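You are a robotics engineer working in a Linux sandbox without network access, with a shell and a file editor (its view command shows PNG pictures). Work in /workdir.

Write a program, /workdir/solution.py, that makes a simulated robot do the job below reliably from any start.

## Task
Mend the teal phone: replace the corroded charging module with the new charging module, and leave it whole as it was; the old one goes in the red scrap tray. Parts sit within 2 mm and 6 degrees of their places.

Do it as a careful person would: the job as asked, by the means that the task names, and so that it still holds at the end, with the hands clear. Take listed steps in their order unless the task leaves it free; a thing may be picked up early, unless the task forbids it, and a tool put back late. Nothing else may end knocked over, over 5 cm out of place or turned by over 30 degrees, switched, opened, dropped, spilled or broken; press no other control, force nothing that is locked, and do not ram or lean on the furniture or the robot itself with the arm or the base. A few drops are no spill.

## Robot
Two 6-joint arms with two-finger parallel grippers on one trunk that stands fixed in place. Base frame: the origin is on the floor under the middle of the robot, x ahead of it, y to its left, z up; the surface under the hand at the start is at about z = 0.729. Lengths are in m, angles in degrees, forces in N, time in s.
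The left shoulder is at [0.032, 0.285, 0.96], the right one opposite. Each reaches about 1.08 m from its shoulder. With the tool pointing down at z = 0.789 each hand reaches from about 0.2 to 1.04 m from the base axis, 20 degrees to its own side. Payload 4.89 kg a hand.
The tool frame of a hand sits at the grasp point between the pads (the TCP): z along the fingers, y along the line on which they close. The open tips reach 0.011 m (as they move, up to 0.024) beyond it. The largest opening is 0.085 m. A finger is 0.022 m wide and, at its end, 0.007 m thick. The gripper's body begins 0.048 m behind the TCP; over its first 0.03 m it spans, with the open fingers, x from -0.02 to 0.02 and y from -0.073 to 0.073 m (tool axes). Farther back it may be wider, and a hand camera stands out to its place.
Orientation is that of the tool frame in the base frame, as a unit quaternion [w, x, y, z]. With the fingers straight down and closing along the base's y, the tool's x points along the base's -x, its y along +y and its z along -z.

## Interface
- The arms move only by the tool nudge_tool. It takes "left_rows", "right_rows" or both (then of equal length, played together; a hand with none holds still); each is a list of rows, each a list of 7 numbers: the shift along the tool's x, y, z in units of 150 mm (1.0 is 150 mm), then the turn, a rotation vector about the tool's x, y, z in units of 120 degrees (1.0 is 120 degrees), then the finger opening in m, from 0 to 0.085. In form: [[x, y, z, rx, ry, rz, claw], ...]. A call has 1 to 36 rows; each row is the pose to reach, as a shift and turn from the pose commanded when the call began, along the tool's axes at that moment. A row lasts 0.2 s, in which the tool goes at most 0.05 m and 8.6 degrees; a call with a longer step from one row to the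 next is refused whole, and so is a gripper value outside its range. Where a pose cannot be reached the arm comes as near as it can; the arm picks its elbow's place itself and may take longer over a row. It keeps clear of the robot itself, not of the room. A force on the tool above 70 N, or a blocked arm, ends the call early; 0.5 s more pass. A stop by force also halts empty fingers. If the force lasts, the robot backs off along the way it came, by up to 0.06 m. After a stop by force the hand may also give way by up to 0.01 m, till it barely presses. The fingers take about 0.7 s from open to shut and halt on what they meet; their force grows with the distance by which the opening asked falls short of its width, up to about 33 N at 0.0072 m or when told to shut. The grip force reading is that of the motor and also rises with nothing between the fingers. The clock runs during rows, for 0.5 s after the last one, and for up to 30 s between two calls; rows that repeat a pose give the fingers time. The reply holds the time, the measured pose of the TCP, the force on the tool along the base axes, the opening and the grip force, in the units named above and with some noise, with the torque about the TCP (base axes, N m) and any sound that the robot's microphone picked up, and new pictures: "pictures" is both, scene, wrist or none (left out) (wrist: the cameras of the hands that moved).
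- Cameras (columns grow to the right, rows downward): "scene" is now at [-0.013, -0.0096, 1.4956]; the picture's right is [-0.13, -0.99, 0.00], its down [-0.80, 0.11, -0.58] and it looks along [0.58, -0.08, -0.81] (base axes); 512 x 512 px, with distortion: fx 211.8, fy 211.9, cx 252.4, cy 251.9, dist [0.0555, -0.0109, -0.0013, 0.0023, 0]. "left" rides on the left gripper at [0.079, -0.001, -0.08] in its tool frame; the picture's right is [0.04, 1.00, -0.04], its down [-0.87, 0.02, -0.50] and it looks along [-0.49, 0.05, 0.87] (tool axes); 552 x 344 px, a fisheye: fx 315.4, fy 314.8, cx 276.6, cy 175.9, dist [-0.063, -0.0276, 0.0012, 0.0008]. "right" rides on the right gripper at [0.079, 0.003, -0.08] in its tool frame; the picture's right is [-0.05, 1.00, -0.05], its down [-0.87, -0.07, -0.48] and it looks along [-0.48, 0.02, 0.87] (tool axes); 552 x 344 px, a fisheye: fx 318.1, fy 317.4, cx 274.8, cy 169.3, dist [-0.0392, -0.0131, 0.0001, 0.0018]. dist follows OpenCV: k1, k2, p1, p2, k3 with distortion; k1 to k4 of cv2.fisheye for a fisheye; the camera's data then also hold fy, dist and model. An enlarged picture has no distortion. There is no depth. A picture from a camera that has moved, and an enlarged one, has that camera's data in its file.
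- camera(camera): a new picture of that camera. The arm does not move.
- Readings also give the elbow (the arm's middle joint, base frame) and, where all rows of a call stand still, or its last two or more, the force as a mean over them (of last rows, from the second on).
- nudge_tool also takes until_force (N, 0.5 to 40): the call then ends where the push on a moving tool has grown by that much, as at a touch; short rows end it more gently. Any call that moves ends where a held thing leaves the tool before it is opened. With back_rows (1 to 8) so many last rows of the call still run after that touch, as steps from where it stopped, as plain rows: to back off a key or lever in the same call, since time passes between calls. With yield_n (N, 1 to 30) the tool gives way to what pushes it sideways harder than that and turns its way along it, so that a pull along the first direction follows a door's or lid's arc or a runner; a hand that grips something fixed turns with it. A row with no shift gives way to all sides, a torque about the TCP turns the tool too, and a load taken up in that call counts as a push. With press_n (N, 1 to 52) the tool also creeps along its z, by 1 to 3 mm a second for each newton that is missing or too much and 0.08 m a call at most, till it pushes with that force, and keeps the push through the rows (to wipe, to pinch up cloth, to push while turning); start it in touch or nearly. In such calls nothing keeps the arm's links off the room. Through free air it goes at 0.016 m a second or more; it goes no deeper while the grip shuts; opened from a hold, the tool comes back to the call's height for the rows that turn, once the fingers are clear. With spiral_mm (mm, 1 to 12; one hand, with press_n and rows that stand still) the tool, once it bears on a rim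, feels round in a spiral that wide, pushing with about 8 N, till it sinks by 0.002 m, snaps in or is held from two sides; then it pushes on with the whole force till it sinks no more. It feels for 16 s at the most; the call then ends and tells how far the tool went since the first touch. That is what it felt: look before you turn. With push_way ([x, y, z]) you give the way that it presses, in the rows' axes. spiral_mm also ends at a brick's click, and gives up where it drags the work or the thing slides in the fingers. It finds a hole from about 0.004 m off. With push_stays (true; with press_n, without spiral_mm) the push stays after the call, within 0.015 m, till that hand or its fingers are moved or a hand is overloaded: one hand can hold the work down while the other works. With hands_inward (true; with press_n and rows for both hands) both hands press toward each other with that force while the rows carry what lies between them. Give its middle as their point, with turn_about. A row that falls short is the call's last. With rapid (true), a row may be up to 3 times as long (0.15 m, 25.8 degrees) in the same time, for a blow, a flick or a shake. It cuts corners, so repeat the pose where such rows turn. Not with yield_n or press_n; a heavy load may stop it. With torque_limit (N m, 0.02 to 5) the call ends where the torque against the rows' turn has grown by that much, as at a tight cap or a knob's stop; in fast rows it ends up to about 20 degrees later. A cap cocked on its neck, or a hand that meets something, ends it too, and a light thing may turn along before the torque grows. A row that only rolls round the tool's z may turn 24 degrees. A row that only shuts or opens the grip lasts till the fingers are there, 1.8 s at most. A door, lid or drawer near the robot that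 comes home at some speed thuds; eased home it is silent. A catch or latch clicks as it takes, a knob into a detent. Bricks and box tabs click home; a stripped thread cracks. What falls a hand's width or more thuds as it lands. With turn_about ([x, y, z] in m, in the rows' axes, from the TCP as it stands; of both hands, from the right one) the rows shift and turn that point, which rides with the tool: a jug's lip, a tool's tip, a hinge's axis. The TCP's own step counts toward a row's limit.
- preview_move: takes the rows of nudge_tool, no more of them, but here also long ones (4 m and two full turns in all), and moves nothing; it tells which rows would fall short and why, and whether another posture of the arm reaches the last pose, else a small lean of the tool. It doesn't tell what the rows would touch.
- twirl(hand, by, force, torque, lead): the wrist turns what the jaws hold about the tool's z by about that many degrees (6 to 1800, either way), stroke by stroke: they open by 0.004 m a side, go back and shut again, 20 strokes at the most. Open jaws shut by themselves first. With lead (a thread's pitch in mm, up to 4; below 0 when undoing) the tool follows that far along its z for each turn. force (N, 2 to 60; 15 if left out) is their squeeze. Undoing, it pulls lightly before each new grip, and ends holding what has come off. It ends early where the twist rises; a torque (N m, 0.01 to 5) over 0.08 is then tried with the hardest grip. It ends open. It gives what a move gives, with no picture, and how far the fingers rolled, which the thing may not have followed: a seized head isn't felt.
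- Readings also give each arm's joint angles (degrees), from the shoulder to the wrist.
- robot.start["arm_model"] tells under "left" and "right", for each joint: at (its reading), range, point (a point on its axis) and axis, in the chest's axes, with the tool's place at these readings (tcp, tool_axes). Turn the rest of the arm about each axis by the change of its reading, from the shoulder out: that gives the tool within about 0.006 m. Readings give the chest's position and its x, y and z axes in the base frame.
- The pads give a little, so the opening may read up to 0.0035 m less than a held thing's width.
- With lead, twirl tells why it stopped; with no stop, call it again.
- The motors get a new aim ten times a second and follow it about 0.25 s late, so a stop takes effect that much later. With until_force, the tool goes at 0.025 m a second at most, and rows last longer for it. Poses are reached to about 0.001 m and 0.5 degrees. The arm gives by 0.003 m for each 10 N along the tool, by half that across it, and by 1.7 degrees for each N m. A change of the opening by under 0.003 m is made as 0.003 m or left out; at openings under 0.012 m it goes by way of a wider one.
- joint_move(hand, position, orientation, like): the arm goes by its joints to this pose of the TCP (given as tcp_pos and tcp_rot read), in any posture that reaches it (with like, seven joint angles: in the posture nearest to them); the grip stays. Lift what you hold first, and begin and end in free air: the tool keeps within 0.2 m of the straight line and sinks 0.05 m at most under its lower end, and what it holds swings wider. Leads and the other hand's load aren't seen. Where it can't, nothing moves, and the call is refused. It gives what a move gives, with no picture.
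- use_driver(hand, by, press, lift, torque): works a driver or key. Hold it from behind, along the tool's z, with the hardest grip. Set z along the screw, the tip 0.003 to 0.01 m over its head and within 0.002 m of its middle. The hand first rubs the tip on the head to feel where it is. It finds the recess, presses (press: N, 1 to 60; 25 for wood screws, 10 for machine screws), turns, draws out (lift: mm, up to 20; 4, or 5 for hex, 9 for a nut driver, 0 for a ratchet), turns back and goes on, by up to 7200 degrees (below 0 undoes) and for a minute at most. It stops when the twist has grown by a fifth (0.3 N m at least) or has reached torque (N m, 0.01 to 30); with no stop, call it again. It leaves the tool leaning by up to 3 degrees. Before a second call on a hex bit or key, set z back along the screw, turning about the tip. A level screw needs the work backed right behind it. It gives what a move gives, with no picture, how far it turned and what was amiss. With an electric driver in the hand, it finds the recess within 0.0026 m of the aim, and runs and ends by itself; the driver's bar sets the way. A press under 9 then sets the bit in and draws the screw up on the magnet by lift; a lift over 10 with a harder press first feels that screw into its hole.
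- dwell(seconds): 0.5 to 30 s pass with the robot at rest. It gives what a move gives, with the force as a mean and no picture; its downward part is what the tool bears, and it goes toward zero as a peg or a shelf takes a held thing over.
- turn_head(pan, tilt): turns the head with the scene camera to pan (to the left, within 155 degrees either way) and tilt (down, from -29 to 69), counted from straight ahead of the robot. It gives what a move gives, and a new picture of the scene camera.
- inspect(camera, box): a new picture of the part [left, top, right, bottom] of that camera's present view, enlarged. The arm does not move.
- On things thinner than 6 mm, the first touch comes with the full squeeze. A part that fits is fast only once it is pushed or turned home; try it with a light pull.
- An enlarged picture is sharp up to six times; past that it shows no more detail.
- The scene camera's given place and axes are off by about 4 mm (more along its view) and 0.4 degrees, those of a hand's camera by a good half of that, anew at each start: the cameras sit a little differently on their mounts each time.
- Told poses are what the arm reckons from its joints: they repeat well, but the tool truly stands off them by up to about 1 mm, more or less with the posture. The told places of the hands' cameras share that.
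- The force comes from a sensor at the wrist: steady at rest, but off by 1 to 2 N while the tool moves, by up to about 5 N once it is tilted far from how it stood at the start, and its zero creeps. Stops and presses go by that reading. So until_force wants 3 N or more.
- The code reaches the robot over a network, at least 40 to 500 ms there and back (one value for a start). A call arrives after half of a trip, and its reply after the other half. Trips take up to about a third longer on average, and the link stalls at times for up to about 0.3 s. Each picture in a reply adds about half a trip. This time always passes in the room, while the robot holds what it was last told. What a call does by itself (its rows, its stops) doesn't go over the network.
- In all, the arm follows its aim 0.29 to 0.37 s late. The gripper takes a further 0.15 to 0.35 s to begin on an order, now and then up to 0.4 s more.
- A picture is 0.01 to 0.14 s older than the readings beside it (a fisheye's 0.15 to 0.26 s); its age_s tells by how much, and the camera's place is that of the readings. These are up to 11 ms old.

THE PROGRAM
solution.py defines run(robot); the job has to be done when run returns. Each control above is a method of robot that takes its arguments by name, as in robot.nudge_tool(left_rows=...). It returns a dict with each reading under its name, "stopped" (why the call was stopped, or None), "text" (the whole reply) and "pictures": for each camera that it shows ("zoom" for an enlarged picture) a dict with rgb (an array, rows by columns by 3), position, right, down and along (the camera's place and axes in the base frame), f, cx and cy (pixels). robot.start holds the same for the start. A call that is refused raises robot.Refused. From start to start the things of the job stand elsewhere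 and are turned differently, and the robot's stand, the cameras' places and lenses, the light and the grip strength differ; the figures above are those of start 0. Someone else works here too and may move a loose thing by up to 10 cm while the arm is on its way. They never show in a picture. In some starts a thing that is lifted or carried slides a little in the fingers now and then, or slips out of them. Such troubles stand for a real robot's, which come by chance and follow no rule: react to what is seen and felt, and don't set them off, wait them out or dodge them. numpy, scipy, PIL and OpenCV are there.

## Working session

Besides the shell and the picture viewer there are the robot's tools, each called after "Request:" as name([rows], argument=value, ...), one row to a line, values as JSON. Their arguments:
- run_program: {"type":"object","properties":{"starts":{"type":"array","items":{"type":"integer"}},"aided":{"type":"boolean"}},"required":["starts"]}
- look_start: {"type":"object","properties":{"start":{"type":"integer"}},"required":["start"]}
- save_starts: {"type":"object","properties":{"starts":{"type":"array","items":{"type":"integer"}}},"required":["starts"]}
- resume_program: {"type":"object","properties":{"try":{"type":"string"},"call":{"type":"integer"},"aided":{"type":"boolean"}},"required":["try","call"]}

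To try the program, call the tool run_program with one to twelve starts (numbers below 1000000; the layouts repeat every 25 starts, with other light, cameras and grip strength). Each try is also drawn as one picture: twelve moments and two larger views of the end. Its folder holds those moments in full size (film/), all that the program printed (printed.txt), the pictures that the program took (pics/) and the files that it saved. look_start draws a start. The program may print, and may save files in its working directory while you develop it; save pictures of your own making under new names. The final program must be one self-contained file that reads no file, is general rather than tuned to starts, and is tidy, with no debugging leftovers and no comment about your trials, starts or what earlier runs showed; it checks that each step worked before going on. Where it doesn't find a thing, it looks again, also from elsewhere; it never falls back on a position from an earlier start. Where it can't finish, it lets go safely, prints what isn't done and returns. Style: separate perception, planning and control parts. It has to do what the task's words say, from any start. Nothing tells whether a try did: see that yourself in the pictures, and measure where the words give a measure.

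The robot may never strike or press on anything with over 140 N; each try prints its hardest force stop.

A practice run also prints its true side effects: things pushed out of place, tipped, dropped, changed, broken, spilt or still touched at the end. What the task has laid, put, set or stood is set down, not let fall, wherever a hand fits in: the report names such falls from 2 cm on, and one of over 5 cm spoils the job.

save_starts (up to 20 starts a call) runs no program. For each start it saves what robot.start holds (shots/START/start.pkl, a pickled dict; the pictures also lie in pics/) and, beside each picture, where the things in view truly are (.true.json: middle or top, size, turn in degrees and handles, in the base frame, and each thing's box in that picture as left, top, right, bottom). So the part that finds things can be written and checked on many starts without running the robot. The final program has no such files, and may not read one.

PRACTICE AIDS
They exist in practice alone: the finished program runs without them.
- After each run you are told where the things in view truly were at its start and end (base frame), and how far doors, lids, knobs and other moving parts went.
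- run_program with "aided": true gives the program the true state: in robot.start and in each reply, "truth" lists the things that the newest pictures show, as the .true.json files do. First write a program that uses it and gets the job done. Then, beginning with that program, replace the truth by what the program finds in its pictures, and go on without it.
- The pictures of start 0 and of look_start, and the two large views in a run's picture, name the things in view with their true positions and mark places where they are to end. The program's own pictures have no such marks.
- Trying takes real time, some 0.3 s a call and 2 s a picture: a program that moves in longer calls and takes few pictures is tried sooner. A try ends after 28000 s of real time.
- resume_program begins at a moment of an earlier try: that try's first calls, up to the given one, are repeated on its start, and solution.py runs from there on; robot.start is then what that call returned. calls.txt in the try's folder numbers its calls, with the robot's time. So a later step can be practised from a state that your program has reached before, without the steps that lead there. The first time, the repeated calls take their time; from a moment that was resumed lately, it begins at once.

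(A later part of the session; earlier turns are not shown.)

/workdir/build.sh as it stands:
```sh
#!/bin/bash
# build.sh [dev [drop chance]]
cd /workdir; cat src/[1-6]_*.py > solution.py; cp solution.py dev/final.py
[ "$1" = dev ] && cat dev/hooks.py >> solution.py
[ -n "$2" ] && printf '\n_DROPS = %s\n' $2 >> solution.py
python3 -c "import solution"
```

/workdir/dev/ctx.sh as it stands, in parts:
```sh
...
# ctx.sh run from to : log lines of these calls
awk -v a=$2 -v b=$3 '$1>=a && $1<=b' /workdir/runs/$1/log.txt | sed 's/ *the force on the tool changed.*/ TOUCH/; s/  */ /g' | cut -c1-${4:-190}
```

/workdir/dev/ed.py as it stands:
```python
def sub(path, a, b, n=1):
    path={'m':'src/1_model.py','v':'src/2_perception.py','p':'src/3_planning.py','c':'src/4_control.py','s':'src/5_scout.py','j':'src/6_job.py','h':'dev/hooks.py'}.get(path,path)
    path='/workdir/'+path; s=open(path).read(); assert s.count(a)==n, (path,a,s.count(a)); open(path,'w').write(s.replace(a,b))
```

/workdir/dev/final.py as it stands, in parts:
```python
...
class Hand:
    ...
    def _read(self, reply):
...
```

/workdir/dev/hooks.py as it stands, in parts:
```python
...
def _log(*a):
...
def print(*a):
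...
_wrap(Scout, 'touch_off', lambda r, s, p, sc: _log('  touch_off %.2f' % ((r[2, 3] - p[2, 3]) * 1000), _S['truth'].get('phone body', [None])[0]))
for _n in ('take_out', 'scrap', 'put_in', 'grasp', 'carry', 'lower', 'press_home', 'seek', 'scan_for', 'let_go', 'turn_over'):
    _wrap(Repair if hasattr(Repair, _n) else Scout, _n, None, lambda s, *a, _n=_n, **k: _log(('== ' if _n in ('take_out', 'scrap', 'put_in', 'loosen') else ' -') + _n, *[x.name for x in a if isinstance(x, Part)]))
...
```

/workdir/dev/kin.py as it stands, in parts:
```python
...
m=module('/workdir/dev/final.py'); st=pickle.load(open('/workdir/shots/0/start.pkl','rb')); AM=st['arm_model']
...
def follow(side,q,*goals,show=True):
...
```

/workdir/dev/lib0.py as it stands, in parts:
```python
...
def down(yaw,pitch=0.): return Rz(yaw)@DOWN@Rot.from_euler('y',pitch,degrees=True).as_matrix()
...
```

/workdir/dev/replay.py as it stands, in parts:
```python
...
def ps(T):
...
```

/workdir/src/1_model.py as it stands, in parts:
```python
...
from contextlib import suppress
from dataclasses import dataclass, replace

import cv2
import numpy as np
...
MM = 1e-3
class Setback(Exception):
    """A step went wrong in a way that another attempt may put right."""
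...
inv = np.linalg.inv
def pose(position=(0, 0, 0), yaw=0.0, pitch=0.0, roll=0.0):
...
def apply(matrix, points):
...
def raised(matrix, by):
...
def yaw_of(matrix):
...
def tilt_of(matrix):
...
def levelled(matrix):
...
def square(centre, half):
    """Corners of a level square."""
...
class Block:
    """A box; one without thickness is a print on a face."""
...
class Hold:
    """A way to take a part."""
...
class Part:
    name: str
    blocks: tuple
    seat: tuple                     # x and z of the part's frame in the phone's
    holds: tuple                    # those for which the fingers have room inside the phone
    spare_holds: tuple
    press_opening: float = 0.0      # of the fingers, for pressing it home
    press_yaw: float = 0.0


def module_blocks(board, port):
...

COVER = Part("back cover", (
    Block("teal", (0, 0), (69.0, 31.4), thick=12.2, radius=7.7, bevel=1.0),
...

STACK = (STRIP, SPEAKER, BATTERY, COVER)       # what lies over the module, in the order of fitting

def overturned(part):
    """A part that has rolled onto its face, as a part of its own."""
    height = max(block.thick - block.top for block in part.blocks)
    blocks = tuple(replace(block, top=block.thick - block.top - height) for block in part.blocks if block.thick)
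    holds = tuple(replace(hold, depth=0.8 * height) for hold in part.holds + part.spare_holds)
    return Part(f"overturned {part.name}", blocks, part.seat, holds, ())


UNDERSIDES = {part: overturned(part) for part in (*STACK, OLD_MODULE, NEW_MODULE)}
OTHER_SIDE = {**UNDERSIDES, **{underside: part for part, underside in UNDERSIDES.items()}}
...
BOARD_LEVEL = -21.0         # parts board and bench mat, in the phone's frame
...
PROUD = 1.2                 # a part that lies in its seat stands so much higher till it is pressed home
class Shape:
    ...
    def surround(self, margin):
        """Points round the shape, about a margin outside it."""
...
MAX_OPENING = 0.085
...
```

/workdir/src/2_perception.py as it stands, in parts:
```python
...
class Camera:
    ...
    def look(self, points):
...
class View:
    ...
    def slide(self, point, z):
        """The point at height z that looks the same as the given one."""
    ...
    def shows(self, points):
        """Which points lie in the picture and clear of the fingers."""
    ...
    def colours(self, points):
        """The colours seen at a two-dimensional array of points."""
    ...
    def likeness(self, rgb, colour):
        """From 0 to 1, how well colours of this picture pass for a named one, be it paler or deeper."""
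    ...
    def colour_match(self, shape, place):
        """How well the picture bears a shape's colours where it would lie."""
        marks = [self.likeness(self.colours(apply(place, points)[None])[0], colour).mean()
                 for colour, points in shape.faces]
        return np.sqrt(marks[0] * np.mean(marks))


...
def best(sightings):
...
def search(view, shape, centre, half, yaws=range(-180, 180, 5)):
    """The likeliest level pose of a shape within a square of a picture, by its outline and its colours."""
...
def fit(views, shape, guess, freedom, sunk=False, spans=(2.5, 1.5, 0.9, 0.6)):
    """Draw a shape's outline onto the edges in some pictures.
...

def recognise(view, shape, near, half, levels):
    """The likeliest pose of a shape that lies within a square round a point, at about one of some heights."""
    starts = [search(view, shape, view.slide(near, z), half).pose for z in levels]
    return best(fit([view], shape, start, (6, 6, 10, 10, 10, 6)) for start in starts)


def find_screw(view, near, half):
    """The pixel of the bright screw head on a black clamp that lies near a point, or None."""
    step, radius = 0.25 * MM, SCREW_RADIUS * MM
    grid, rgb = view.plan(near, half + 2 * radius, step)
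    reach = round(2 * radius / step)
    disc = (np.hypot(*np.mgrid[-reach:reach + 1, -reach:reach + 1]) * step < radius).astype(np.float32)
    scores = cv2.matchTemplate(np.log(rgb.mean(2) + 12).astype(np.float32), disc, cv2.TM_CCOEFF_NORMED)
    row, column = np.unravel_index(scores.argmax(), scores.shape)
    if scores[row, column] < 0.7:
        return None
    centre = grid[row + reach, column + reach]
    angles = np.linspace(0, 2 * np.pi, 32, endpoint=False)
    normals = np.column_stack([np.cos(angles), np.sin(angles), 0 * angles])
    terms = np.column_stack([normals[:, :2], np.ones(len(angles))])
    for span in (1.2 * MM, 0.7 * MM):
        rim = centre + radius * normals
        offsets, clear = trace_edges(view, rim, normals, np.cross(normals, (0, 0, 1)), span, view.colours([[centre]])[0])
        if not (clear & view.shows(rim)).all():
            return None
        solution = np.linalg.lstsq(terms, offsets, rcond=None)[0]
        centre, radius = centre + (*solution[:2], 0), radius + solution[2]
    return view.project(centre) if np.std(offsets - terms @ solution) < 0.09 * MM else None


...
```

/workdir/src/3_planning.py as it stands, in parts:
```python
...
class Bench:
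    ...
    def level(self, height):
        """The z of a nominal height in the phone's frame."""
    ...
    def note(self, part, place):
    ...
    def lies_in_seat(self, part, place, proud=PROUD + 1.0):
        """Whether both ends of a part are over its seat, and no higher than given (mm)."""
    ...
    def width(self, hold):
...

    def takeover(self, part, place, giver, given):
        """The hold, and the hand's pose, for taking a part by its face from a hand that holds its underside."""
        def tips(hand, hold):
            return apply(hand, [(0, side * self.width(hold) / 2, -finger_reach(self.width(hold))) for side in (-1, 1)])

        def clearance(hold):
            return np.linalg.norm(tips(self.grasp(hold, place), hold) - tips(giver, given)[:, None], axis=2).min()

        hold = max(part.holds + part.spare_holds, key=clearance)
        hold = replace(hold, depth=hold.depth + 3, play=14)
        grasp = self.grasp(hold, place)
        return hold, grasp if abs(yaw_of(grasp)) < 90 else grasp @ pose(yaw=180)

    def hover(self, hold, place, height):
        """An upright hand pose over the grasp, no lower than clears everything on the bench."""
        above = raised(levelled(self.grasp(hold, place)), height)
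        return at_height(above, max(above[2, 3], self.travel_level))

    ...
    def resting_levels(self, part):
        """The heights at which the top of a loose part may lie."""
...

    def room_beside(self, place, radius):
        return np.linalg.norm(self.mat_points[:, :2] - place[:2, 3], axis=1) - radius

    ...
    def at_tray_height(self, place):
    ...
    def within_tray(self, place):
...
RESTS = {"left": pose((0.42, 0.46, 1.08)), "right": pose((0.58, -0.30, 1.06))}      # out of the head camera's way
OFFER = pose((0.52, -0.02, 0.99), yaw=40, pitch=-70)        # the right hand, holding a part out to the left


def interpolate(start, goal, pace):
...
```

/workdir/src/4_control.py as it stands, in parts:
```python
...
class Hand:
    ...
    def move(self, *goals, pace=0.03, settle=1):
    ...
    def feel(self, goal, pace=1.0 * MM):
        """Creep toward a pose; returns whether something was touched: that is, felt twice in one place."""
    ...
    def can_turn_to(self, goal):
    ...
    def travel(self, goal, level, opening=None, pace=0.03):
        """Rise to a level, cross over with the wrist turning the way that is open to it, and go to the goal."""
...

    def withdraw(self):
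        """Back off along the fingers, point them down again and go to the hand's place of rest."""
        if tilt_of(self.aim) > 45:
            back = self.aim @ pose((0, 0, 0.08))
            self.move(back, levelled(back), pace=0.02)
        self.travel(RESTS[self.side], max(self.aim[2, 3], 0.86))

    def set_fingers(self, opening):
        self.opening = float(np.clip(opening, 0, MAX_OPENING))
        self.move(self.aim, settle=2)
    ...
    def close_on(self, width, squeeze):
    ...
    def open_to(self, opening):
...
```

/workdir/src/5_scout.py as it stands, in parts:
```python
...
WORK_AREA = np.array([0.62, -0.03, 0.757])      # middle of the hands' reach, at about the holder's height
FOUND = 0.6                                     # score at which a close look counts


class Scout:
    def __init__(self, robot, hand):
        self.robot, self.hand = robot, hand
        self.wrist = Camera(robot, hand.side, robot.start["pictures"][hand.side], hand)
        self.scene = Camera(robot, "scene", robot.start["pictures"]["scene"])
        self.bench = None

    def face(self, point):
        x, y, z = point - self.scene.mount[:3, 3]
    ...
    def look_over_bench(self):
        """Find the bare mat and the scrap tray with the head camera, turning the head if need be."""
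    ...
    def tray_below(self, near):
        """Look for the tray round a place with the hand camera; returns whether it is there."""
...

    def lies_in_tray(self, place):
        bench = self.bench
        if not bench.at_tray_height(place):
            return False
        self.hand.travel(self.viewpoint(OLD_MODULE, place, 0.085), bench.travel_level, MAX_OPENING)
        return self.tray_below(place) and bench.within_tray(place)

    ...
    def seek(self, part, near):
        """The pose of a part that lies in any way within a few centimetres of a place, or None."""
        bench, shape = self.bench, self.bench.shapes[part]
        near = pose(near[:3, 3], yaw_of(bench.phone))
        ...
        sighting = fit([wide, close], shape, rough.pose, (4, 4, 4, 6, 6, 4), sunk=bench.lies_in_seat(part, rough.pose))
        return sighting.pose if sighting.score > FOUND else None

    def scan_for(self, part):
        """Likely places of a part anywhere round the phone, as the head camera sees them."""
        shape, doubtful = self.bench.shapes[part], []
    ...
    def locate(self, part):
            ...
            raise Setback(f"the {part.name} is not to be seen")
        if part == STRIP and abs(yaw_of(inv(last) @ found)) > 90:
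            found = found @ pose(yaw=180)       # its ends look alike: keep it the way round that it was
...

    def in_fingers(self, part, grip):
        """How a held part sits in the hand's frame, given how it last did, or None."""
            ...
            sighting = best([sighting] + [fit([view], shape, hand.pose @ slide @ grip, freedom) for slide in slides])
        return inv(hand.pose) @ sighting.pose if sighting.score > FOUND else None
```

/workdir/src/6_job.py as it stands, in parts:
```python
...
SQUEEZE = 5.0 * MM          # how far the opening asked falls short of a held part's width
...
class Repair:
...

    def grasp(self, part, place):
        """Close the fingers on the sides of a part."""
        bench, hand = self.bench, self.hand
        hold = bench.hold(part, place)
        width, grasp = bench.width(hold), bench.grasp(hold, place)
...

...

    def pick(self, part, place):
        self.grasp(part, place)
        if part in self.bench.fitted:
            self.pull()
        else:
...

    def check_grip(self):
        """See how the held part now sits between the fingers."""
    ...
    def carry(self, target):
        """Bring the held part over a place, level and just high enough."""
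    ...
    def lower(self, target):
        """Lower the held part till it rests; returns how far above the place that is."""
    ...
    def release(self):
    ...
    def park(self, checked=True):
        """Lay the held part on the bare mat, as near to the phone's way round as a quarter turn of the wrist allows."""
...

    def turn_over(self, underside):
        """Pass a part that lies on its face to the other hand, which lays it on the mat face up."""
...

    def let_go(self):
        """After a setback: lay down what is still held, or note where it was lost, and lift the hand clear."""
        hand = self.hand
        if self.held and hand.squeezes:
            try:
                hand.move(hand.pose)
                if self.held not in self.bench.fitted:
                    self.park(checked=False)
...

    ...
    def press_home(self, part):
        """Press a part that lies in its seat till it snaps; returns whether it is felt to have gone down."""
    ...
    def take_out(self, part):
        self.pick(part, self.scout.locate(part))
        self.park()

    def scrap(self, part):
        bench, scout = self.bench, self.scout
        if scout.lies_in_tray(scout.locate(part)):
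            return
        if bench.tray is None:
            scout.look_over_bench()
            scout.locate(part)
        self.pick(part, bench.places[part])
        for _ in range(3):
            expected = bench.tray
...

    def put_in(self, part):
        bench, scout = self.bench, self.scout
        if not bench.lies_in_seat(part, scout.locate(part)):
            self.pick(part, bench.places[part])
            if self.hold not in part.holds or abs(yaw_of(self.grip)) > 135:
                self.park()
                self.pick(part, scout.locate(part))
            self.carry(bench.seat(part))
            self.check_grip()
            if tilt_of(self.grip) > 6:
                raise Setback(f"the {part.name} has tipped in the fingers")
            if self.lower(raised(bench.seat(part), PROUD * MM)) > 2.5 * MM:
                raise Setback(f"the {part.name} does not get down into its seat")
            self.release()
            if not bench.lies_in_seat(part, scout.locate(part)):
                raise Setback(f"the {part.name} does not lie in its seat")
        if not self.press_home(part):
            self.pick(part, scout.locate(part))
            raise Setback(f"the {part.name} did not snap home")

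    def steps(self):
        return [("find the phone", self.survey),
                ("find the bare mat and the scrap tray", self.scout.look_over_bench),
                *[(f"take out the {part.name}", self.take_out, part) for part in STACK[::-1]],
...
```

```bash
cd /workdir && PYTHONPATH=dev python3 - <<'E'
from ed import sub
import re
def cut(f,a,b,new):
    p={'m':'src/1_model.py','v':'src/2_perception.py','p':'src/3_planning.py','c':'src/4_control.py','s':'src/5_scout.py','j':'src/6_job.py'}[f]
    s=open(p).read(); i=s.index(a); j=s.index(b,i); open(p,'w').write(s[:i]+new+s[j:])
open('dev/ed.py','a').write('''
def cut(f, a, b, new):
    """replace from a up to (not including) b"""
    p='/workdir/'+{'m':'src/1_model.py','v':'src/2_perception.py','p':'src/3_planning.py','c':'src/4_control.py','s':'src/5_scout.py','j':'src/6_job.py','h':'dev/hooks.py'}[f]
    s=open(p).read(); i=s.index(a); j=s.index(b,i); open(p,'w').write(s[:i]+new+s[j:])
''')
# ---- model
sub('m','''    spare_holds: tuple
''','''    spare_holds: tuple
    relay: tuple                    # two holds that two hands can have at once, one from each face
''')
cut('m','COVER = Part(','STACK = (','''COVER_ENDS = (Hold(62.9, 9.0, (-35, 0)), Hold(62.9, 9.0, (35, 0)))
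COVER = Part(
    "back cover",
    (Block("teal", (0, 0), (69.0, 31.4), thick=12.2, radius=7.7, bevel=1.0),
     Block("white", (-23.0, -2.1), (11.65, 18.95), yaw=4.0)),
    seat=(0, 12.7), holds=(Hold(62.9, 9.0),), spare_holds=COVER_ENDS, relay=COVER_ENDS)

BATTERY_SIDES, BATTERY_ENDS = Hold(46.0, 6.0), Hold(58.5, 6.0, yaw=90)
BATTERY = Part(
    "battery",
    (Block("black", (0, 0), (29.25, 23.0), thick=7.6, radius=1.5, bevel=1.15),
     Block("white", (-7.3, 0), (14.75, 18.9)),
     Block("yellow", (20.35, 0), (2.75, 22.05))),
    seat=(-0.9, 10.2), holds=(BATTERY_SIDES,), relay=(BATTERY_SIDES, BATTERY_ENDS),
    spare_holds=(BATTERY_ENDS, replace(BATTERY_SIDES, at=(-20, 0)), replace(BATTERY_ENDS, at=(0, -14)),
                 replace(BATTERY_SIDES, at=(20, 0)), replace(BATTERY_ENDS, at=(0, 14))))

SPEAKER_ENDS, SPEAKER_SIDES = Hold(53.2, 6.2), Hold(22.4, 5.0, yaw=90)
SPEAKER = Part(
    "speaker box",
    (Block("black", (0, 0), (11.2, 26.5), thick=4.4, radius=1.0, bevel=1.05),
     Block("white", (0, -13.6), (7.4, 9.5), radius=5.4),
     Block("black", (0, -25.0), (10.0, 1.3), top=-4.4, thick=4.8, sides=()),
     Block("black", (0, 25.0), (10.0, 1.3), top=-4.4, thick=4.8, sides=())),
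    seat=(-52.8, 10.5), holds=(SPEAKER_ENDS,), relay=(SPEAKER_ENDS, SPEAKER_SIDES),
    spare_holds=tuple(replace(SPEAKER_SIDES, at=(0, y)) for y in (0, -16, 16)))

STRIP_PLUGS = (Hold(14.7, 4.2, (31, 0)), Hold(14.7, 4.2, (-31, 0)))
STRIP = Part(
    "link strip",
    (Block("orange", (0, 0), (30.2, 7.3), top=-6.55, thick=0.9, sides=(1, 3)),
     Block("white", (-34.85, 0), (4.75, 7.35), thick=7.45, bevel=0.5),
     Block("white", (34.85, 0), (4.75, 7.35), thick=7.45, bevel=0.5),
     Block("white", (-34.85, 0), (3.2, 5.8)),
     Block("white", (34.85, 0), (3.2, 5.8))),
    seat=(-0.9, 9.0), holds=STRIP_PLUGS[:1], spare_holds=STRIP_PLUGS[1:], relay=STRIP_PLUGS,
    press_opening=63, press_yaw=90)

MODULE_ENDS, MODULE_SIDES = Hold(41.8, 3.4, play=5), Hold(23.0, 3.6, yaw=90, play=4)
NEW_MODULE = Part(
    "new module", module_blocks("blue", "white"),
    seat=(-52.8, 5.9), holds=(MODULE_ENDS, MODULE_SIDES), relay=(MODULE_ENDS, Hold(32.0, 3.8, (4.5, 0), yaw=90)),
    spare_holds=tuple(replace(MODULE_SIDES, at=(0, y), play=7) for y in (-19, 19)))
OLD_MODULE = replace(NEW_MODULE, name="corroded module", blocks=module_blocks("brown", "brown"),
                     holds=(MODULE_SIDES, replace(MODULE_ENDS, play=3)))

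''')
sub('m','''    holds = tuple(replace(hold, depth=0.8 * height) for hold in part.holds + part.spare_holds)
    return Part(f"overturned {part.name}", blocks, part.seat, holds, ())
''','''    holds = tuple(replace(hold, depth=0.8 * height) for hold in part.relay)
    return Part(f"overturned {part.name}", blocks, part.seat, holds, spare_holds=(), relay=holds)
''')
# ---- perception
sub('v','''        marks = [self.likeness(self.colours(apply(place, points)[None])[0], colour).mean()
                 for colour, points in shape.faces]
        return np.sqrt(marks[0] * np.mean(marks))
''','''        marks = []
        for colour, face in shape.faces:
            points = apply(place, face)
            if (seen := self.shows(points)).any():
                marks.append(self.likeness(self.colours(points[None, seen])[0], colour).mean())
            elif not marks:
                return 0.0
        return np.sqrt(marks[0] * np.mean(marks))
''')
cut('v','def recognise(','def find_screw','''def fit_leaning(views, shape, guess, lean=10, sunk=False):
    """Fit a shape that may lean any way."""
    leans = [pose(pitch=pitch * lean, roll=roll * lean) for pitch, roll in ((0, 0), (1, 0), (-1, 0), (0, 1), (0, -1))]
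    return best(fit(views, shape, guess @ lean, (6, 6, 10, 10, 10, 6), sunk) for lean in leans)


def recognise(view, shape, near, half, levels):
    """The likeliest pose of a shape that lies within a square round a point, at about one of some heights."""
    starts = [search(view, shape, view.slide(near, z), half).pose for z in levels]
    return fit_leaning([view], shape, best(fit_leaning([view], shape, start, lean=20) for start in starts).pose)


''')
# ---- planning
cut('p','    def takeover(','    def hover(','''    def takeover(self, underside, place, given):
        """The hold, and the hand's pose, for taking a part from a hand that has the given hold on its underside."""
        hold = OTHER_SIDE[underside].relay[1 - underside.relay.index(given)]
        hold = replace(hold, depth=hold.depth + 3, play=14)
        place = place @ pose((0, 0, -self.shapes[underside].height), roll=180)
        grasp = self.grasp(hold, place)
        return hold, grasp if -110 < yaw_of(grasp) < 70 else grasp @ pose(yaw=180), place

''')
sub('p','''"""The hold, and the hand's pose, for taking a part from a hand that has the given hold on its underside."""''','''"""How to take a part from a hand that has the given hold on its underside: hold, hand pose and part pose."""''')
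sub('p','''    def room_beside(self''','''    def within_reach(self, place):
        """Whether the hand has room at a place; the leaflet stands behind the phone."""
        return place[0, 3] < self.phone[0, 3] + 0.14

    def room_beside(self''')
# ---- control
sub('c','back = self.aim @ pose((0, 0, 0.08))','back = self.aim @ pose((0, 0, TURNING_ROOM[self.side]))')
sub('p','''holding a part out to the left
''','''holding a part out to the left
TURNING_ROOM = {"left": 0.2, "right": 0.06}                 # how far from the meeting place a hand swings its fingers
''')
# ---- scout
sub('s','''FOUND = 0.6                                     # score at which a close look counts
''','''FOUND = 0.72                                    # score at which a close look counts
''')
sub('s','''        self.bench = None
''','''        self.bench = None
        self.vain_hunts = 0                     # each makes the next look come from another side
''')
cut('s','    def lies_in_tray(','    def in_fingers','''    def lies_in_tray(self, part):
        bench, place = self.bench, self.bench.places[part]
        if not bench.at_tray_height(place):
            return False
        self.hand.travel(self.viewpoint(part, place, 0.085), bench.travel_level, MAX_OPENING)
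        return self.tray_below(place) and bench.within_tray(place)

    # ---- the parts

    def viewpoint(self, part, place, height, turn=0):
        turn += (0, 45, -45)[self.vain_hunts % 3]
        hover = self.bench.hover(self.bench.hold(part, place), place, height) @ pose(yaw=turn)
        return hover if self.hand.can_turn_to(hover) else hover @ pose(yaw=180)

    def look_closely(self, part, place, margin, turn=0):
        bench = self.bench
        opening = bench.width(bench.hold(part, place)) + 0.016
        self.hand.travel(self.viewpoint(part, place, 0.025, turn), bench.travel_level, opening)
        return self.wrist.look(apply(place, bench.shapes[part].surround(margin)))

    def confirm(self, part, place, turn=0):
        """The exact pose of a part that lies within a few millimetres of a place, or None."""
        view = self.look_closely(part, place, 0.008, turn)
        sighting = fit([view], self.bench.shapes[part], place, (3, 3, 1, 1.5, 1.5, 4),
                       sunk=self.bench.lies_in_seat(part, place))
        return sighting.pose if sighting.score > FOUND else None

    def seek(self, part, near):
        """The pose of a part that lies in any way within a hand's breadth of a place, or None."""
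        bench, shape = self.bench, self.bench.shapes[part]
        near = pose(near[:3, 3], yaw_of(bench.phone))
        self.hand.travel(self.viewpoint(part, near, 0.11) @ pose((-0.04, 0, 0)), bench.travel_level, MAX_OPENING)
        wide = self.wrist.look(square(near[:3, 3], shape.radius / 2 + 0.08))
        rough = recognise(wide, shape, near[:3, 3], 0.08, bench.resting_levels(part))
        if rough.score < 0.3 or not bench.within_reach(rough.pose):
            return None
        close = self.look_closely(part, rough.pose, 0.015)
        place = fit_leaning([wide, close], shape, rough.pose, sunk=bench.lies_in_seat(part, rough.pose)).pose
        if max(fit([close], shape, place, (2, 2, 2, 3, 3, 3), sunk).score for sunk in (False, True)) < FOUND:
            return None
        if part in UNDERSIDES.values() and self.confirm(part, place, turn=70) is None:
            return None                     # from one side only, other things pass for a plain underside
        return place

    def likely_places(self, part, last):
        """Where to look for a part: where it last was, then wherever the head camera sees its like."""
        if last is not None:
            yield last
        shape, doubtful = self.bench.shapes[part], []
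        for y, x in product((-0.11, 0.11, -0.33, 0.33), (0.0, -0.23)):
            self.hand.withdraw()
            centre = np.r_[self.bench.phone[:2, 3] + (x, y), self.bench.level(BOARD_LEVEL) + shape.height]
            sighting = search(self.scene.look(square(centre, 0.125 + shape.radius / 2)), shape, centre, 0.125)
            if sighting.score > 0.45:
                yield sighting.pose
            else:
                doubtful.append(sighting)
        for sighting in sorted(doubtful, key=lambda s: -s.score)[:3]:
            yield sighting.pose

    def hunt(self, part, last):
        """The side of a lost part that is up, and its pose."""
        for side in (part, UNDERSIDES[part]):
            for near in self.likely_places(side, last):
                if (found := self.seek(side, near)) is not None:
                    return side, found
        self.vain_hunts += 1
        raise Setback(f"the {part.name} is not to be seen")

    def locate(self, part):
        """Find a part and note its place; returns the side of it that is up."""
        bench = self.bench
        side = UNDERSIDES[part] if UNDERSIDES[part] in bench.places else part
        last = bench.places.get(side)
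        found = None if last is None else self.confirm(side, last)
        if found is None:
            side, found = self.hunt(part, last)
        if side.symmetric and last is not None and abs(yaw_of(inv(last) @ found)) > 90:
            found = found @ pose(yaw=180)       # its ends look alike: keep it the way round that it was
        bench.note(side, found if tilt_of(found) > 2 else levelled(found))
        self.vain_hunts = 0
        return side

''')
sub('s','if sighting.score > FOUND else None\n\n\n'[:0]+'sighting.pose if sighting.score > FOUND else None','sighting.pose if sighting.score > FOUND else None',2)
sub('s','return inv(hand.pose) @ sighting.pose if sighting.score > FOUND else None','return inv(hand.pose) @ sighting.pose if sighting.score > FOUND - 0.1 else None')
sub('s','if side.symmetric and last is not None and abs(','if part == STRIP and abs(')
sub('m','from dataclasses import dataclass, replace\n','from dataclasses import dataclass, replace\nfrom itertools import product\n')
# ---- job
sub('j','''    def grasp(self, part, place):
        """Close the fingers on the sides of a part."""
        bench, hand = self.bench, self.hand
''','''    def grasp(self, part):
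        """Close the fingers on the sides of a part."""
        bench, hand, place = self.bench, self.hand, self.bench.places[part]
''')
sub('j','''    def pick(self, part, place):
        self.grasp(part, place)
''','''    def pick(self, part):
        self.grasp(part)
''')
cut('j','    def turn_over(','    def let_go(','''    def hand_over(self):
        """Pass the part that is held by its underside to the other hand, which takes it by its face."""
        bench, giver, taker = self.bench, self.hand, self.helper
        giver.travel(levelled(OFFER), bench.travel_level + 0.04)
        giver.move(OFFER)
        hold, grasp, place = bench.takeover(self.held, giver.pose @ self.grip, self.hold)
        ready = grasp @ pose((0, 0, TURNING_ROOM[taker.side]))
        taker.travel(levelled(ready), ready[2, 3], bench.width(hold) + hold.play * MM)
        taker.move(ready, grasp @ pose((0, 0, 0.02)), pace=0.02)
        if taker.feel(grasp, pace=2 * MM) or not taker.close_on(bench.width(hold), SQUEEZE):
            raise Setback(f"the other hand did not get hold of the {self.held.name}")
        opening = bench.width(self.hold) + hold.play * MM
        self.hand, self.held, self.hold, self.grip = taker, OTHER_SIDE[self.held], hold, inv(taker.pose) @ place
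        giver.open_to(opening)
        giver.withdraw()
        taker.point_down()

    def turn_over(self, underside):
        """Lay a part that lies on its face on the mat, face up."""
        giver, taker = self.hand, self.helper
        self.pick(underside)
        try:
            self.hand_over()
        finally:
            if self.hand is taker:
                with suppress(Setback):
                    self.let_go()
            self.hand = giver
            taker.open_to(taker.width + 0.012)
            taker.withdraw()
            giver.point_down()

    def find(self, part):
        """Where a part lies, after turning it over if it has fallen on its face."""
        if self.scout.locate(part) != part:
            self.turn_over(UNDERSIDES[part])
            if self.scout.locate(part) != part:
                raise Setback(f"the {part.name} still lies on its face")
        return self.bench.places[part]

''')
sub('j','''        hand = self.hand
        if self.held and hand.squeezes:
            try:
''','''        hand = self.hand
        hand.point_down()
        if self.held and hand.squeezes:
            try:
''')
sub('c','''    def withdraw(self):
        """Back off along the fingers, point them down again and go to the hand's place of rest."""
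        if tilt_of(self.aim) > 45:
''','''    def point_down(self):
        """After meeting the other hand: back off along the fingers and swing them down."""
        if tilt_of(self.aim) > 5 and self.aim[2, 3] > self.shoulder[2] - 0.13:
''')
sub('c','''pace=0.02)
        self.travel(RESTS''','''pace=0.02)

    def withdraw(self):
        self.point_down()
        self.travel(RESTS''')
sub('j','''        self.pick(part, self.scout.locate(part))
        self.park()
''','''        self.find(part)
        self.pick(part)
        self.park()
''')
sub('j','''        if scout.lies_in_tray(scout.locate(part)):
            return
        if bench.tray is None:
            scout.look_over_bench()
            scout.locate(part)
        self.pick(part, bench.places[part])
''','''        side = scout.locate(part)
        if scout.lies_in_tray(side):
            return
        if bench.tray is None:
            scout.look_over_bench()
            side = scout.locate(part)
        self.pick(side)
''')
cut('j','    def put_in(','    def steps(','''    def put_in(self, part):
        bench = self.bench
        if not bench.lies_in_seat(part, self.find(part)):
            self.pick(part)
            if self.hold not in part.holds or abs(yaw_of(self.grip)) > 135:
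                self.park()
                self.find(part)
                self.pick(part)
            self.carry(bench.seat(part))
            self.check_grip()
            if tilt_of(self.grip) > 6:
                raise Setback(f"the {part.name} has tipped in the fingers")
            if self.lower(raised(bench.seat(part), PROUD * MM)) > 2.5 * MM:
                raise Setback(f"the {part.name} does not get down into its seat")
            self.release()
            if not bench.lies_in_seat(part, self.find(part)):
                raise Setback(f"the {part.name} does not lie in its seat")
        if not self.press_home(part):
            self.find(part)
            self.pick(part)
            raise Setback(f"the {part.name} did not snap home")

''')
sub('h',"'scan_for', ","'hunt', ")
E
cat > dev/f1.py <<'E'
def go(rep):
    b, sc = rep.bench, rep.scout
    for part in (COVER, NEW_MODULE, STRIP, SPEAKER, BATTERY):
        try:
            sc.locate(part); rep.turn_over(part)
            b.note(part, b.places[UNDERSIDES[part]]); _log('FLIPPED', part.name)
            rep.find(part); _log('BACK', part.name)
        except Setback as e:
            print('setback', e); rep.let_go()
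E
cat > /tmp/k.py <<'E'
import sys; sys.path.insert(0,'dev')
from kin import *
p=m.pose; M=m.OFFER
q=follow('right',AM['right']['at'],p((0.45,-0.1,0.85),0),show=False)
q=follow('right',q,m.levelled(M),M,M@p((0,0,0.06)),m.levelled(M@p((0,0,0.06))))
for extra,dx in ((0,0.07),(0,-0.07),(-90,0)):
    L=M@p((dx,0,-0.04),pitch=180)@p(yaw=extra); B=L@p((0,0,0.2)); print(ps(B))
    q=follow('left',AM['left']['at'],p((0.42,0.46,1.08),0),show=False)
    q=follow('left',q,m.levelled(B),B,L)
E
./build.sh && python3 /tmp/k.py
```

```text
  max step [1. 1. 0. 3. 2. 0. 1.] q5 range 90.0 90.0
right [ 28.  17.   0.  93. 110.  90. -12.] low z 1.132
right [ 21.  25.   0. 134. 228.  72.  -7.] low z 0.979
right [ 18.  17.   0. 143. 228.  69.  -8.] low z 1.0
right [ 27.   9.   0. 100. 109.  90. -13.] low z 1.153
  max step [ 1.  7.  0.  7. 16.  3.  4.] q5 range 69.0 90.0
(711.1 140.4 973.7 |-140.0 70.0 180.0)
  max step [3. 2. 0. 2. 1. 0. 3.] q5 range 90.0 90.0
left [ 12.  31.   0.  75. 106.  90.  52.] low z 1.116
left [ -0.  93.   0. -13. -16.  53. -16.] low z 0.912
left [ 10. 103.   0. -40. -57.  44. -22.] low z 0.868
  max step [ 3. 18.  0. 32. 24.  6.  6.] q5 range 44.0 90.0
(674.4 109.6 842.1 |-140.0 70.0 180.0)
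  max step [3. 2. 0. 2. 1. 0. 3.] q5 range 90.0 90.0
left [ 16.  36.   0.  88. 124.  90.  56.] low z 0.984
left [  2.  86.   0.  10.  -2.  51. -17.] low z 0.855
left [ 13.  70.   0.  49.  -2.  41. -24.] low z 0.862
  max step [ 3. 10.  0. 17. 17.  6.  7.] q5 range 41.0 90.0
(692.8 125.0 907.9 |-50.0  0.0 -110.0)
  max step [3. 2. 0. 2. 1. 0. 3.] q5 range 90.0 90.0
left [ 14.  33.   0.  82. 115.  90. -36.] low z 1.05
left [   1.   79.    0.   11.    2.   52. -107.] low z 0.932
left [  11.   67.    0.   45.   -8.   43. -113.] low z 0.928
  max step [ 3.  9.  0. 15. 16.  6.  7.] q5 range 43.0 90.0
```

```bash
cd /workdir && PYTHONPATH=dev python3 - <<'E'
from ed import sub,cut
cut('p','TURNING_ROOM','\n\ndef interpolate','')
cut('j','    def hand_over(','    def find(','''    def hand_over(self):
        """Pass the part that is held by its underside to the other hand, which takes it by its face."""
        bench, giver, taker = self.bench, self.hand, self.helper
        hold, grasp, place = bench.takeover(self.held, OFFER @ self.grip, self.hold)
        giver.withdraw()
        taker.swing_toward(grasp, bench.width(hold) + hold.play * MM)
        giver.swing_toward(OFFER)
        giver.move(OFFER)
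        taker.move(grasp @ pose((0, 0, 0.02)))
        if taker.feel(grasp, pace=2 * MM) or not taker.close_on(bench.width(hold), SQUEEZE):
            raise Setback(f"the other hand did not get hold of the {self.held.name}")
        opening = bench.width(self.hold) + hold.play * MM
        self.hand, self.held, self.hold, self.grip = taker, OTHER_SIDE[self.held], hold, inv(taker.pose) @ place
        giver.open_to(opening)

    def turn_over(self, underside):
        """Lay a part that lies on its face on the mat, face up."""
        giver, taker = self.hand, self.helper
        self.pick(underside)
        try:
            self.hand_over()
        finally:
            with suppress(Setback):
                if self.hand is giver:
                    taker.open_to(taker.width + 0.012)
            giver.withdraw()
            with suppress(Setback):
                if self.hand is taker:
                    self.let_go()
            self.hand = giver
            taker.withdraw()

''')
cut('c','    def point_down(','    def set_fingers','''    def swing_toward(self, goal, opening=None):
        """Go upright to a place short of a strongly tilted pose, and swing the fingers toward it there."""
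        short = goal @ self.BACK_OFF
        self.travel(levelled(short), short[2, 3], opening)
        self.swung = True
        self.move(short)

    def point_down(self):
        if self.swung:
            back = self.aim @ self.BACK_OFF
            self.move(back, levelled(back), pace=0.02)
            self.swung = False

    def withdraw(self):
        self.point_down()
        self.travel(RESTS[self.side], max(self.aim[2, 3], 0.86))

''')
sub('c','''        self.loaded = False
        self._read(robot.start)''','''        self.loaded = self.swung = False
        self._read(robot.start)''')
sub('c','''of the arm
''','''of the arm
    BACK_OFF = pose((0, 0, 0.07))
''')
sub('p','OFFER = pose((0.52, -0.02, 0.99), yaw=40, pitch=-70)  ','OFFER = pose((0.50, -0.02, 0.99), yaw=45, pitch=-70)  ')
E
sed -i 's/p((0,0,0.2))/p((0,0,0.07))/' /tmp/k.py; ./build.sh && python3 /tmp/k.py; python3 dev/resume.py runs/018_start0 90 dev/f1.py
```

```text
  max step [1. 1. 0. 3. 2. 0. 1.] q5 range 90.0 90.0
right [ 29.  15.   0.  95. 111.  90. -16.] low z 1.132
right [ 19.  24.   0. 136. 228.  66.  -9.] low z 0.98
right [ 14.  15.   0. 145. 227.  61. -11.] low z 1.001
right [ 28.   7.   0. 102. 109.  90. -17.] low z 1.153
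  max step [ 2.  8.  0.  7. 17.  4.  4.] q5 range 61.0 90.0
(590.0  70.0 1018.2 |-135.0 70.0 -180.0)
  max step [3. 2. 0. 2. 1. 0. 3.] q5 range 90.0 90.0
left [ 21.  20.   0.  85. 105.  90.  66.] low z 1.16
left [  5.  64.   0.  45. -11.  44. -22.] low z 0.97
left [  9.  58.   0.  53. -10.  41. -25.] low z 0.993
  max step [ 3.  5.  0.  4. 11.  7.  9.] q5 range 41.0 90.0
(556.2  36.2 886.6 |-135.0 70.0 -180.0)
  max step [3. 2. 0. 2. 1. 0. 3.] q5 range 90.0 90.0
left [ 25.  26.   0.  97. 123.  90.  70.] low z 1.029
left [  8.  71.   0.  52.   2.  42. -24.] low z 0.838
left [ 12.  66.   0.  59.   1.  38. -28.] low z 0.862
  max step [ 3.  6.  0.  5. 13.  7. 10.] q5 range 38.0 90.0
(573.1  53.1 952.4 |-45.0  0.0 -110.0)
  max step [3. 2. 0. 2. 1. 0. 3.] q5 range 90.0 90.0
left [ 23.  22.   0.  92. 114.  90. -22.] low z 1.094
left [   6.   67.    0.   50.   -4.   43. -113.] low z 0.904
left [  11.   61.    0.   57.   -4.   39. -116.] low z 0.928
  max step [ 3.  5.  0.  5. 12.  7.  9.] q5 range 39.0 90.0
step 7 fit the new module held None
```

Request:
resume_program(try="018_start0", call=90, aided=true)

```text
start 0: the program ran to its end; ended at 195 s after 10 calls; force stops 0; side effects: cp cover is still touched; picture: runs/022_start0/film.png
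truly, at the start (base frame, m): phone body middle [0.61, 0.039, 0.76], turned -108.0 degrees; charging module middle [0.57, -0.068, 0.746], turned -83.0 degrees; teal back cover middle [0.61, 0.039, 0.764], turned -108.0 degrees; scrap top [0.636, -0.201, 0.741], turned 148.0 degrees; red scrap tray middle [0.636, -0.201, 0.747], turned 148.0 degrees; phone holder middle [0.61, 0.039, 0.747], turned -108.0 degrees; port repair parts board middle [0.63, 0.058, 0.736], turned -91.0 degrees; port repair leaflet middle [0.898, 0.04, 0.862], turned -94.0 degrees
truly, at the end (base frame, m): phone body middle [0.61, 0.039, 0.76], turned -108.0 degrees; charging module middle [0.57, -0.068, 0.746], turned -83.0 degrees; link strip middle [0.327, -0.121, 0.733], turned -108.0 degrees; speaker box middle [0.423, -0.142, 0.733], turned -108.0 degrees; flat battery middle [0.436, 0.145, 0.733], turned -108.0 degrees; teal back cover middle [0.58, -0.299, 1.044], turned -90.0 degrees; corroded charging module middle [0.639, -0.206, 0.743], turned -125.0 degrees; scrap top [0.636, -0.201, 0.741], turned 148.0 degrees; red scrap tray middle [0.636, -0.201, 0.747], turned 148.0 degrees
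_over
    hold, grasp, place = bench.takeover(self.held, OFFER @ self.grip, self.hold)
                         ~~~~~~~~~~~~~~^^^^^^^^^^^^^^^^^^^^^^^^^^^^^^^^^^^^^^^^^
  File "solution.py", line 707, in takeover
    hold = OTHER_SIDE[underside].relay[1 - underside.relay.index(given)]
                                           ~~~~~~~~~~~~~~~~~~~~~^^^^^^^
ValueError: tuple.index(x): x not in tuple
```

```bash
cd /workdir && cat > dev/f1.py <<'E'
def go(rep):
    b, sc = rep.bench, rep.scout
    for part in (COVER, NEW_MODULE, STRIP, SPEAKER, BATTERY):
        try:
            sc.locate(part); b.hold = lambda p, pl: p.relay[0]
            try: rep.turn_over(part)
            finally: del b.hold
            b.note(part, b.places[UNDERSIDES[part]]); _log('FLIPPED', part.name)
            rep.find(part); _log('BACK', part.name)
        except Setback as e:
            print('setback', e); rep.let_go()
E
python3 dev/resume.py runs/018_start0 90 dev/f1.py
```

```text
step 7 fit the new module held None
```

Request:
resume_program(try="018_start0", call=90, aided=true)

```text
start 0: the program ran to its end; ended at 888 s after 312 calls; force stops 0; side effects: none; picture: runs/023_start0/film.png
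truly, at the start (base frame, m): phone body middle [0.61, 0.039, 0.76], turned -108.0 degrees; charging module middle [0.57, -0.068, 0.746], turned -83.0 degrees; teal back cover middle [0.61, 0.039, 0.764], turned -108.0 degrees; scrap top [0.636, -0.201, 0.741], turned 148.0 degrees; red scrap tray middle [0.636, -0.201, 0.747], turned 148.0 degrees; phone holder middle [0.61, 0.039, 0.747], turned -108.0 degrees; port repair parts board middle [0.63, 0.058, 0.736], turned -91.0 degrees; port repair leaflet middle [0.898, 0.04, 0.862], turned -94.0 degrees
truly, at the end (base frame, m): phone body middle [0.61, 0.039, 0.76], turned -108.0 degrees; charging module middle [0.57, -0.068, 0.746], turned -83.0 degrees; link strip middle [0.324, -0.122, 0.733], turned 162.0 degrees; speaker box middle [0.43, 0.244, 0.733], turned 73.0 degrees; flat battery middle [0.436, 0.145, 0.733], turned -108.0 degrees; teal back cover middle [0.363, 0.021, 0.735], turned 162.0 degrees; corroded charging module middle [0.639, -0.206, 0.743], turned -125.0 degrees; scrap top [0.636, -0.201, 0.741], turned 148.0 degrees; red scrap tray middle [0.636, -0.201, 0.747], turned 148.0 degrees
setback the fingers did not close on the new module
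setback the fingers did not close on the overturned speaker box
setback the fingers did not close on the battery
The phone is mended and the corroded module lies in the scrap tray.
```

```bash
cd /workdir && grep -n -E "FLIPPED|BACK|PRINT|-seek|-turn_over" runs/023_start0/log.txt | cut -c1-100 | awk '{printf "%s | ",$0} NR%2==0{print ""}'; echo; grep -B9 "PRINT setback" runs/023_start0/log.txt | sed 's/ *the force on the tool changed.*/ TOUCH/; s/  */ /g' | cut -c1-200; python3 - <<'E'
import re
for l in open('/workdir/runs/023_start0/log.txt'):
    m=re.search(r' f \[([^\]]*)\]',l)
    if m and max(abs(float(x)) for x in m[1].split())>11: print(l[:150])
E
```

```text
3:  2 177.2  -turn_over back cover | 37: 30 252.0 FLIPPED back cover | 
41: 32 255.7  -seek back cover | 92: 48 277.7  -seek back cover | 
135: 56 292.8  -seek back cover | 166: 58 297.5  -seek back cover | 
205: 62 306.6  -seek back cover | 236: 64 311.1  -seek overturned back cover | 
277: 70 324.2  -turn_over overturned back cover | 313:100 402.3 BACK back cover | 
317:102 407.5  -seek new module | 356:106 416.0  -turn_over new module | 
362:110 424.3 PRINT setback the fingers did not close on the new module | 369:115 431.1  -turn_over link strip | 
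403:143 504.1 FLIPPED link strip | 407:145 508.2  -seek link strip | 
458:161 531.9  -seek link strip | 501:169 549.0  -seek link strip | 
532:171 554.8  -seek link strip | 563:173 557.9  -seek link strip | 
594:175 562.3  -seek overturned link strip | 635:181 576.7  -turn_over overturned link strip | 
671:211 654.5 BACK link strip | 674:213 659.3  -turn_over speaker box | 
708:241 729.4 FLIPPED speaker box | 712:243 734.9  -seek speaker box | 
757:253 751.5  -seek speaker box | 798:259 765.5  -seek speaker box | 
845:271 787.6  -seek speaker box | 884:275 802.5  -seek speaker box | 
923:279 815.6  -seek speaker box | 962:283 827.7  -seek speaker box | 
1001:287 839.3  -seek overturned speaker box | 1042:293 850.7  -turn_over overturned speaker box | 
1049:298 860.7 PRINT setback the fingers did not close on the overturned speaker box | 1056:303 868.1  -turn_over battery | 
1062:307 875.6 PRINT setback the fingers did not close on the battery | 1066:309 878.8 PRINT The phone is mended and the corroded module lies in the scrap tray. | 

106 416.0 fit new module [24, 25] score 0.77 seat (42.0 -116.0 -13.4 | 24.6 1.4 -0.5) chg (-0.9 0.4 1.8 | 0.2 1.7 9.6) vs truth [-0.71 0.24 1.25] yaw -0.0 tilt 0
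106 416.0 fit new module [25] score 0.98 seat (42.4 -115.7 -14.7 | 24.5 0.3 -0.1) chg (0.5 0.2 -1.3 | -0.1 -1.0 0.4) vs truth [-0.18 0.46 0.05] yaw -0.1 tilt 0
106 416.0 fit new module [25] score 0.98 seat (42.4 -115.7 -14.7 | 24.5 0.4 -0.1) chg (0.6 0.2 -1.3 | -0.1 -0.9 0.4) vs truth [-0.15 0.46 0.03] yaw -0.1 tilt 0
106 416.0 -turn_over new module
106 416.0 -grasp new module
107 419.0 mv tip (-10.5 -116.4 -3.1 | 24.5 -0.2 -0.1) err [-0.19 0.4 -0.6 ] w 47.1/46.9 g 0 f [-0.2 -0.5 0. ] 
108 420.9 mv F tip (-10.7 -116.1 -9.8 | 24.5 0.2 0.0) err [-0.29 0.1 -0.3 ] w 47.1/46.9 g 0 f [ 0.6 -0.7 -0.4] 
109 422.6 mv tip (-10.7 -116.1 -10.5 | 24.5 0.2 0.0) err [-0.29 0.1 -0.4 ] w 41.6/40.9 g 2 f [ 0.5 -0.9 -0.4] 
110 424.3 mv tip (-10.6 -116.0 -9.2 | 24.5 0.2 0.0) err [-0.39 0.1 -2.6 ] w 35.5/36.9 g 0 f [-0.7 -1.3 5.2] 
110 424.3 PRINT setback the fingers did not close on the new module
--
292 850.7 mv tip (-256.3 155.5 19.1 | 56.3 -0.1 0.1) err [ 17.12 -20.9 9.22] w 69.2/69.3 g 0 f [ 0.2 0.2 -0.9] 
293 850.7 fit overturned speaker box [73] score 0.99 seat (-181.9 141.5 -29.9 | -0.1 -1.4 -0.4) chg (-1.2 0.9 1.2 | 0.1 -1.3 0.3) vs truth [-0.59 0.85 0.04] yaw 179.3 tilt 180
293 850.7 -turn_over overturned speaker box
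293 850.7 -grasp overturned speaker box
294 854.7 mv tip (-255.9 156.1 -25.5 | -13.7 -0.2 0.1) err [ 16.6 -21.54 9.42] w 60.4/60.3 g 0 f [0.4 0. 0. ] 
295 856.4 mv F tip (-255.8 156.7 -28.2 | -13.7 -0.2 0.1) err [ 16.3 -22.14 0. ] w 60.4/60.3 g 0 f [ 0.4 -0.4 0.5] ): TOUCH
296 857.6 mv F tip (-255.9 156.5 -26.4 | -13.7 -0.2 0.1) err [ 16.5 -21.94 -0.04] w 60.4/60.3 g 0 f [ 0.2 -0.3 -0.6] 
297 859.4 mv tip (-255.8 156.6 -28.0 | -13.7 -0.2 0.1) err [ 16.4 -22.04 -0.14] w 52.4/52.3 g 0 f [ 0.2 -0.1 -0.8] 
298 860.7 mv tip (-255.7 156.4 -28.1 | -13.7 -0.2 0.1) err [ 16.4 -21.84 -0.74] w 48.5/48.3 g 0 f [ 0.7 -0.2 0.9] 
298 860.7 PRINT setback the fingers did not close on the overturned speaker box
--
301 864.6 mv tip (-274.4 176.5 23.6 | -26.9 0.2 0.3) err [ 11.6 -24.6 -0.08] w 48.5/48.3 g 0 f [ 0.1 -0.1 -1. ] 
302 868.1 mv tip (-243.4 58.5 26.2 | -13.6 -0.1 0.1) err [ 40.26 -22.96 0.22] w 62.3/62.1 g 0 f [ 0.5 -0.1 -0.7] 
303 868.1 fit battery [74] score 0.95 seat (-196.9 48.3 -31.6 | -0.0 -0.3 -0.2) chg (0.3 -0.5 -0.5 | -0.1 -0.3 -0.2) vs truth [ 0.37 -0.16 -1.1 ] yaw 0.4 tilt 0
303 868.1 -turn_over battery
303 868.1 -grasp battery
304 870.3 mv tip (-243.1 57.8 -17.7 | -13.6 -0.1 0.1) err [ 40.36 -22.74 0.51] w 53.2/53.1 g 0 f [ 0.2 -0.1 -0.1] 
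305 872.4 mv F tip (-243.1 58.0 -26.6 | -13.6 -0.1 0.1) err [ 40.26 -22.94 0.41] w 53.2/53.1 g 0 f [ 0.4 -0.1 -0.1] 
306 874.1 mv tip (-243.0 57.9 -27.9 | -13.6 -0.1 0.1) err [ 40.26 -22.84 0.41] w 45.2/45.1 g 0 f [ 0.3 -0.5 -0.1] 
307 875.6 mv tip (-243.1 58.0 -28.1 | -13.6 -0.1 0.1) err [ 40.26 -22.94 0.01] w 41.2/41.1 g 0 f [ 0.7 -0.3 0.8] 
307 875.6 PRINT setback the fingers did not close on the battery
```

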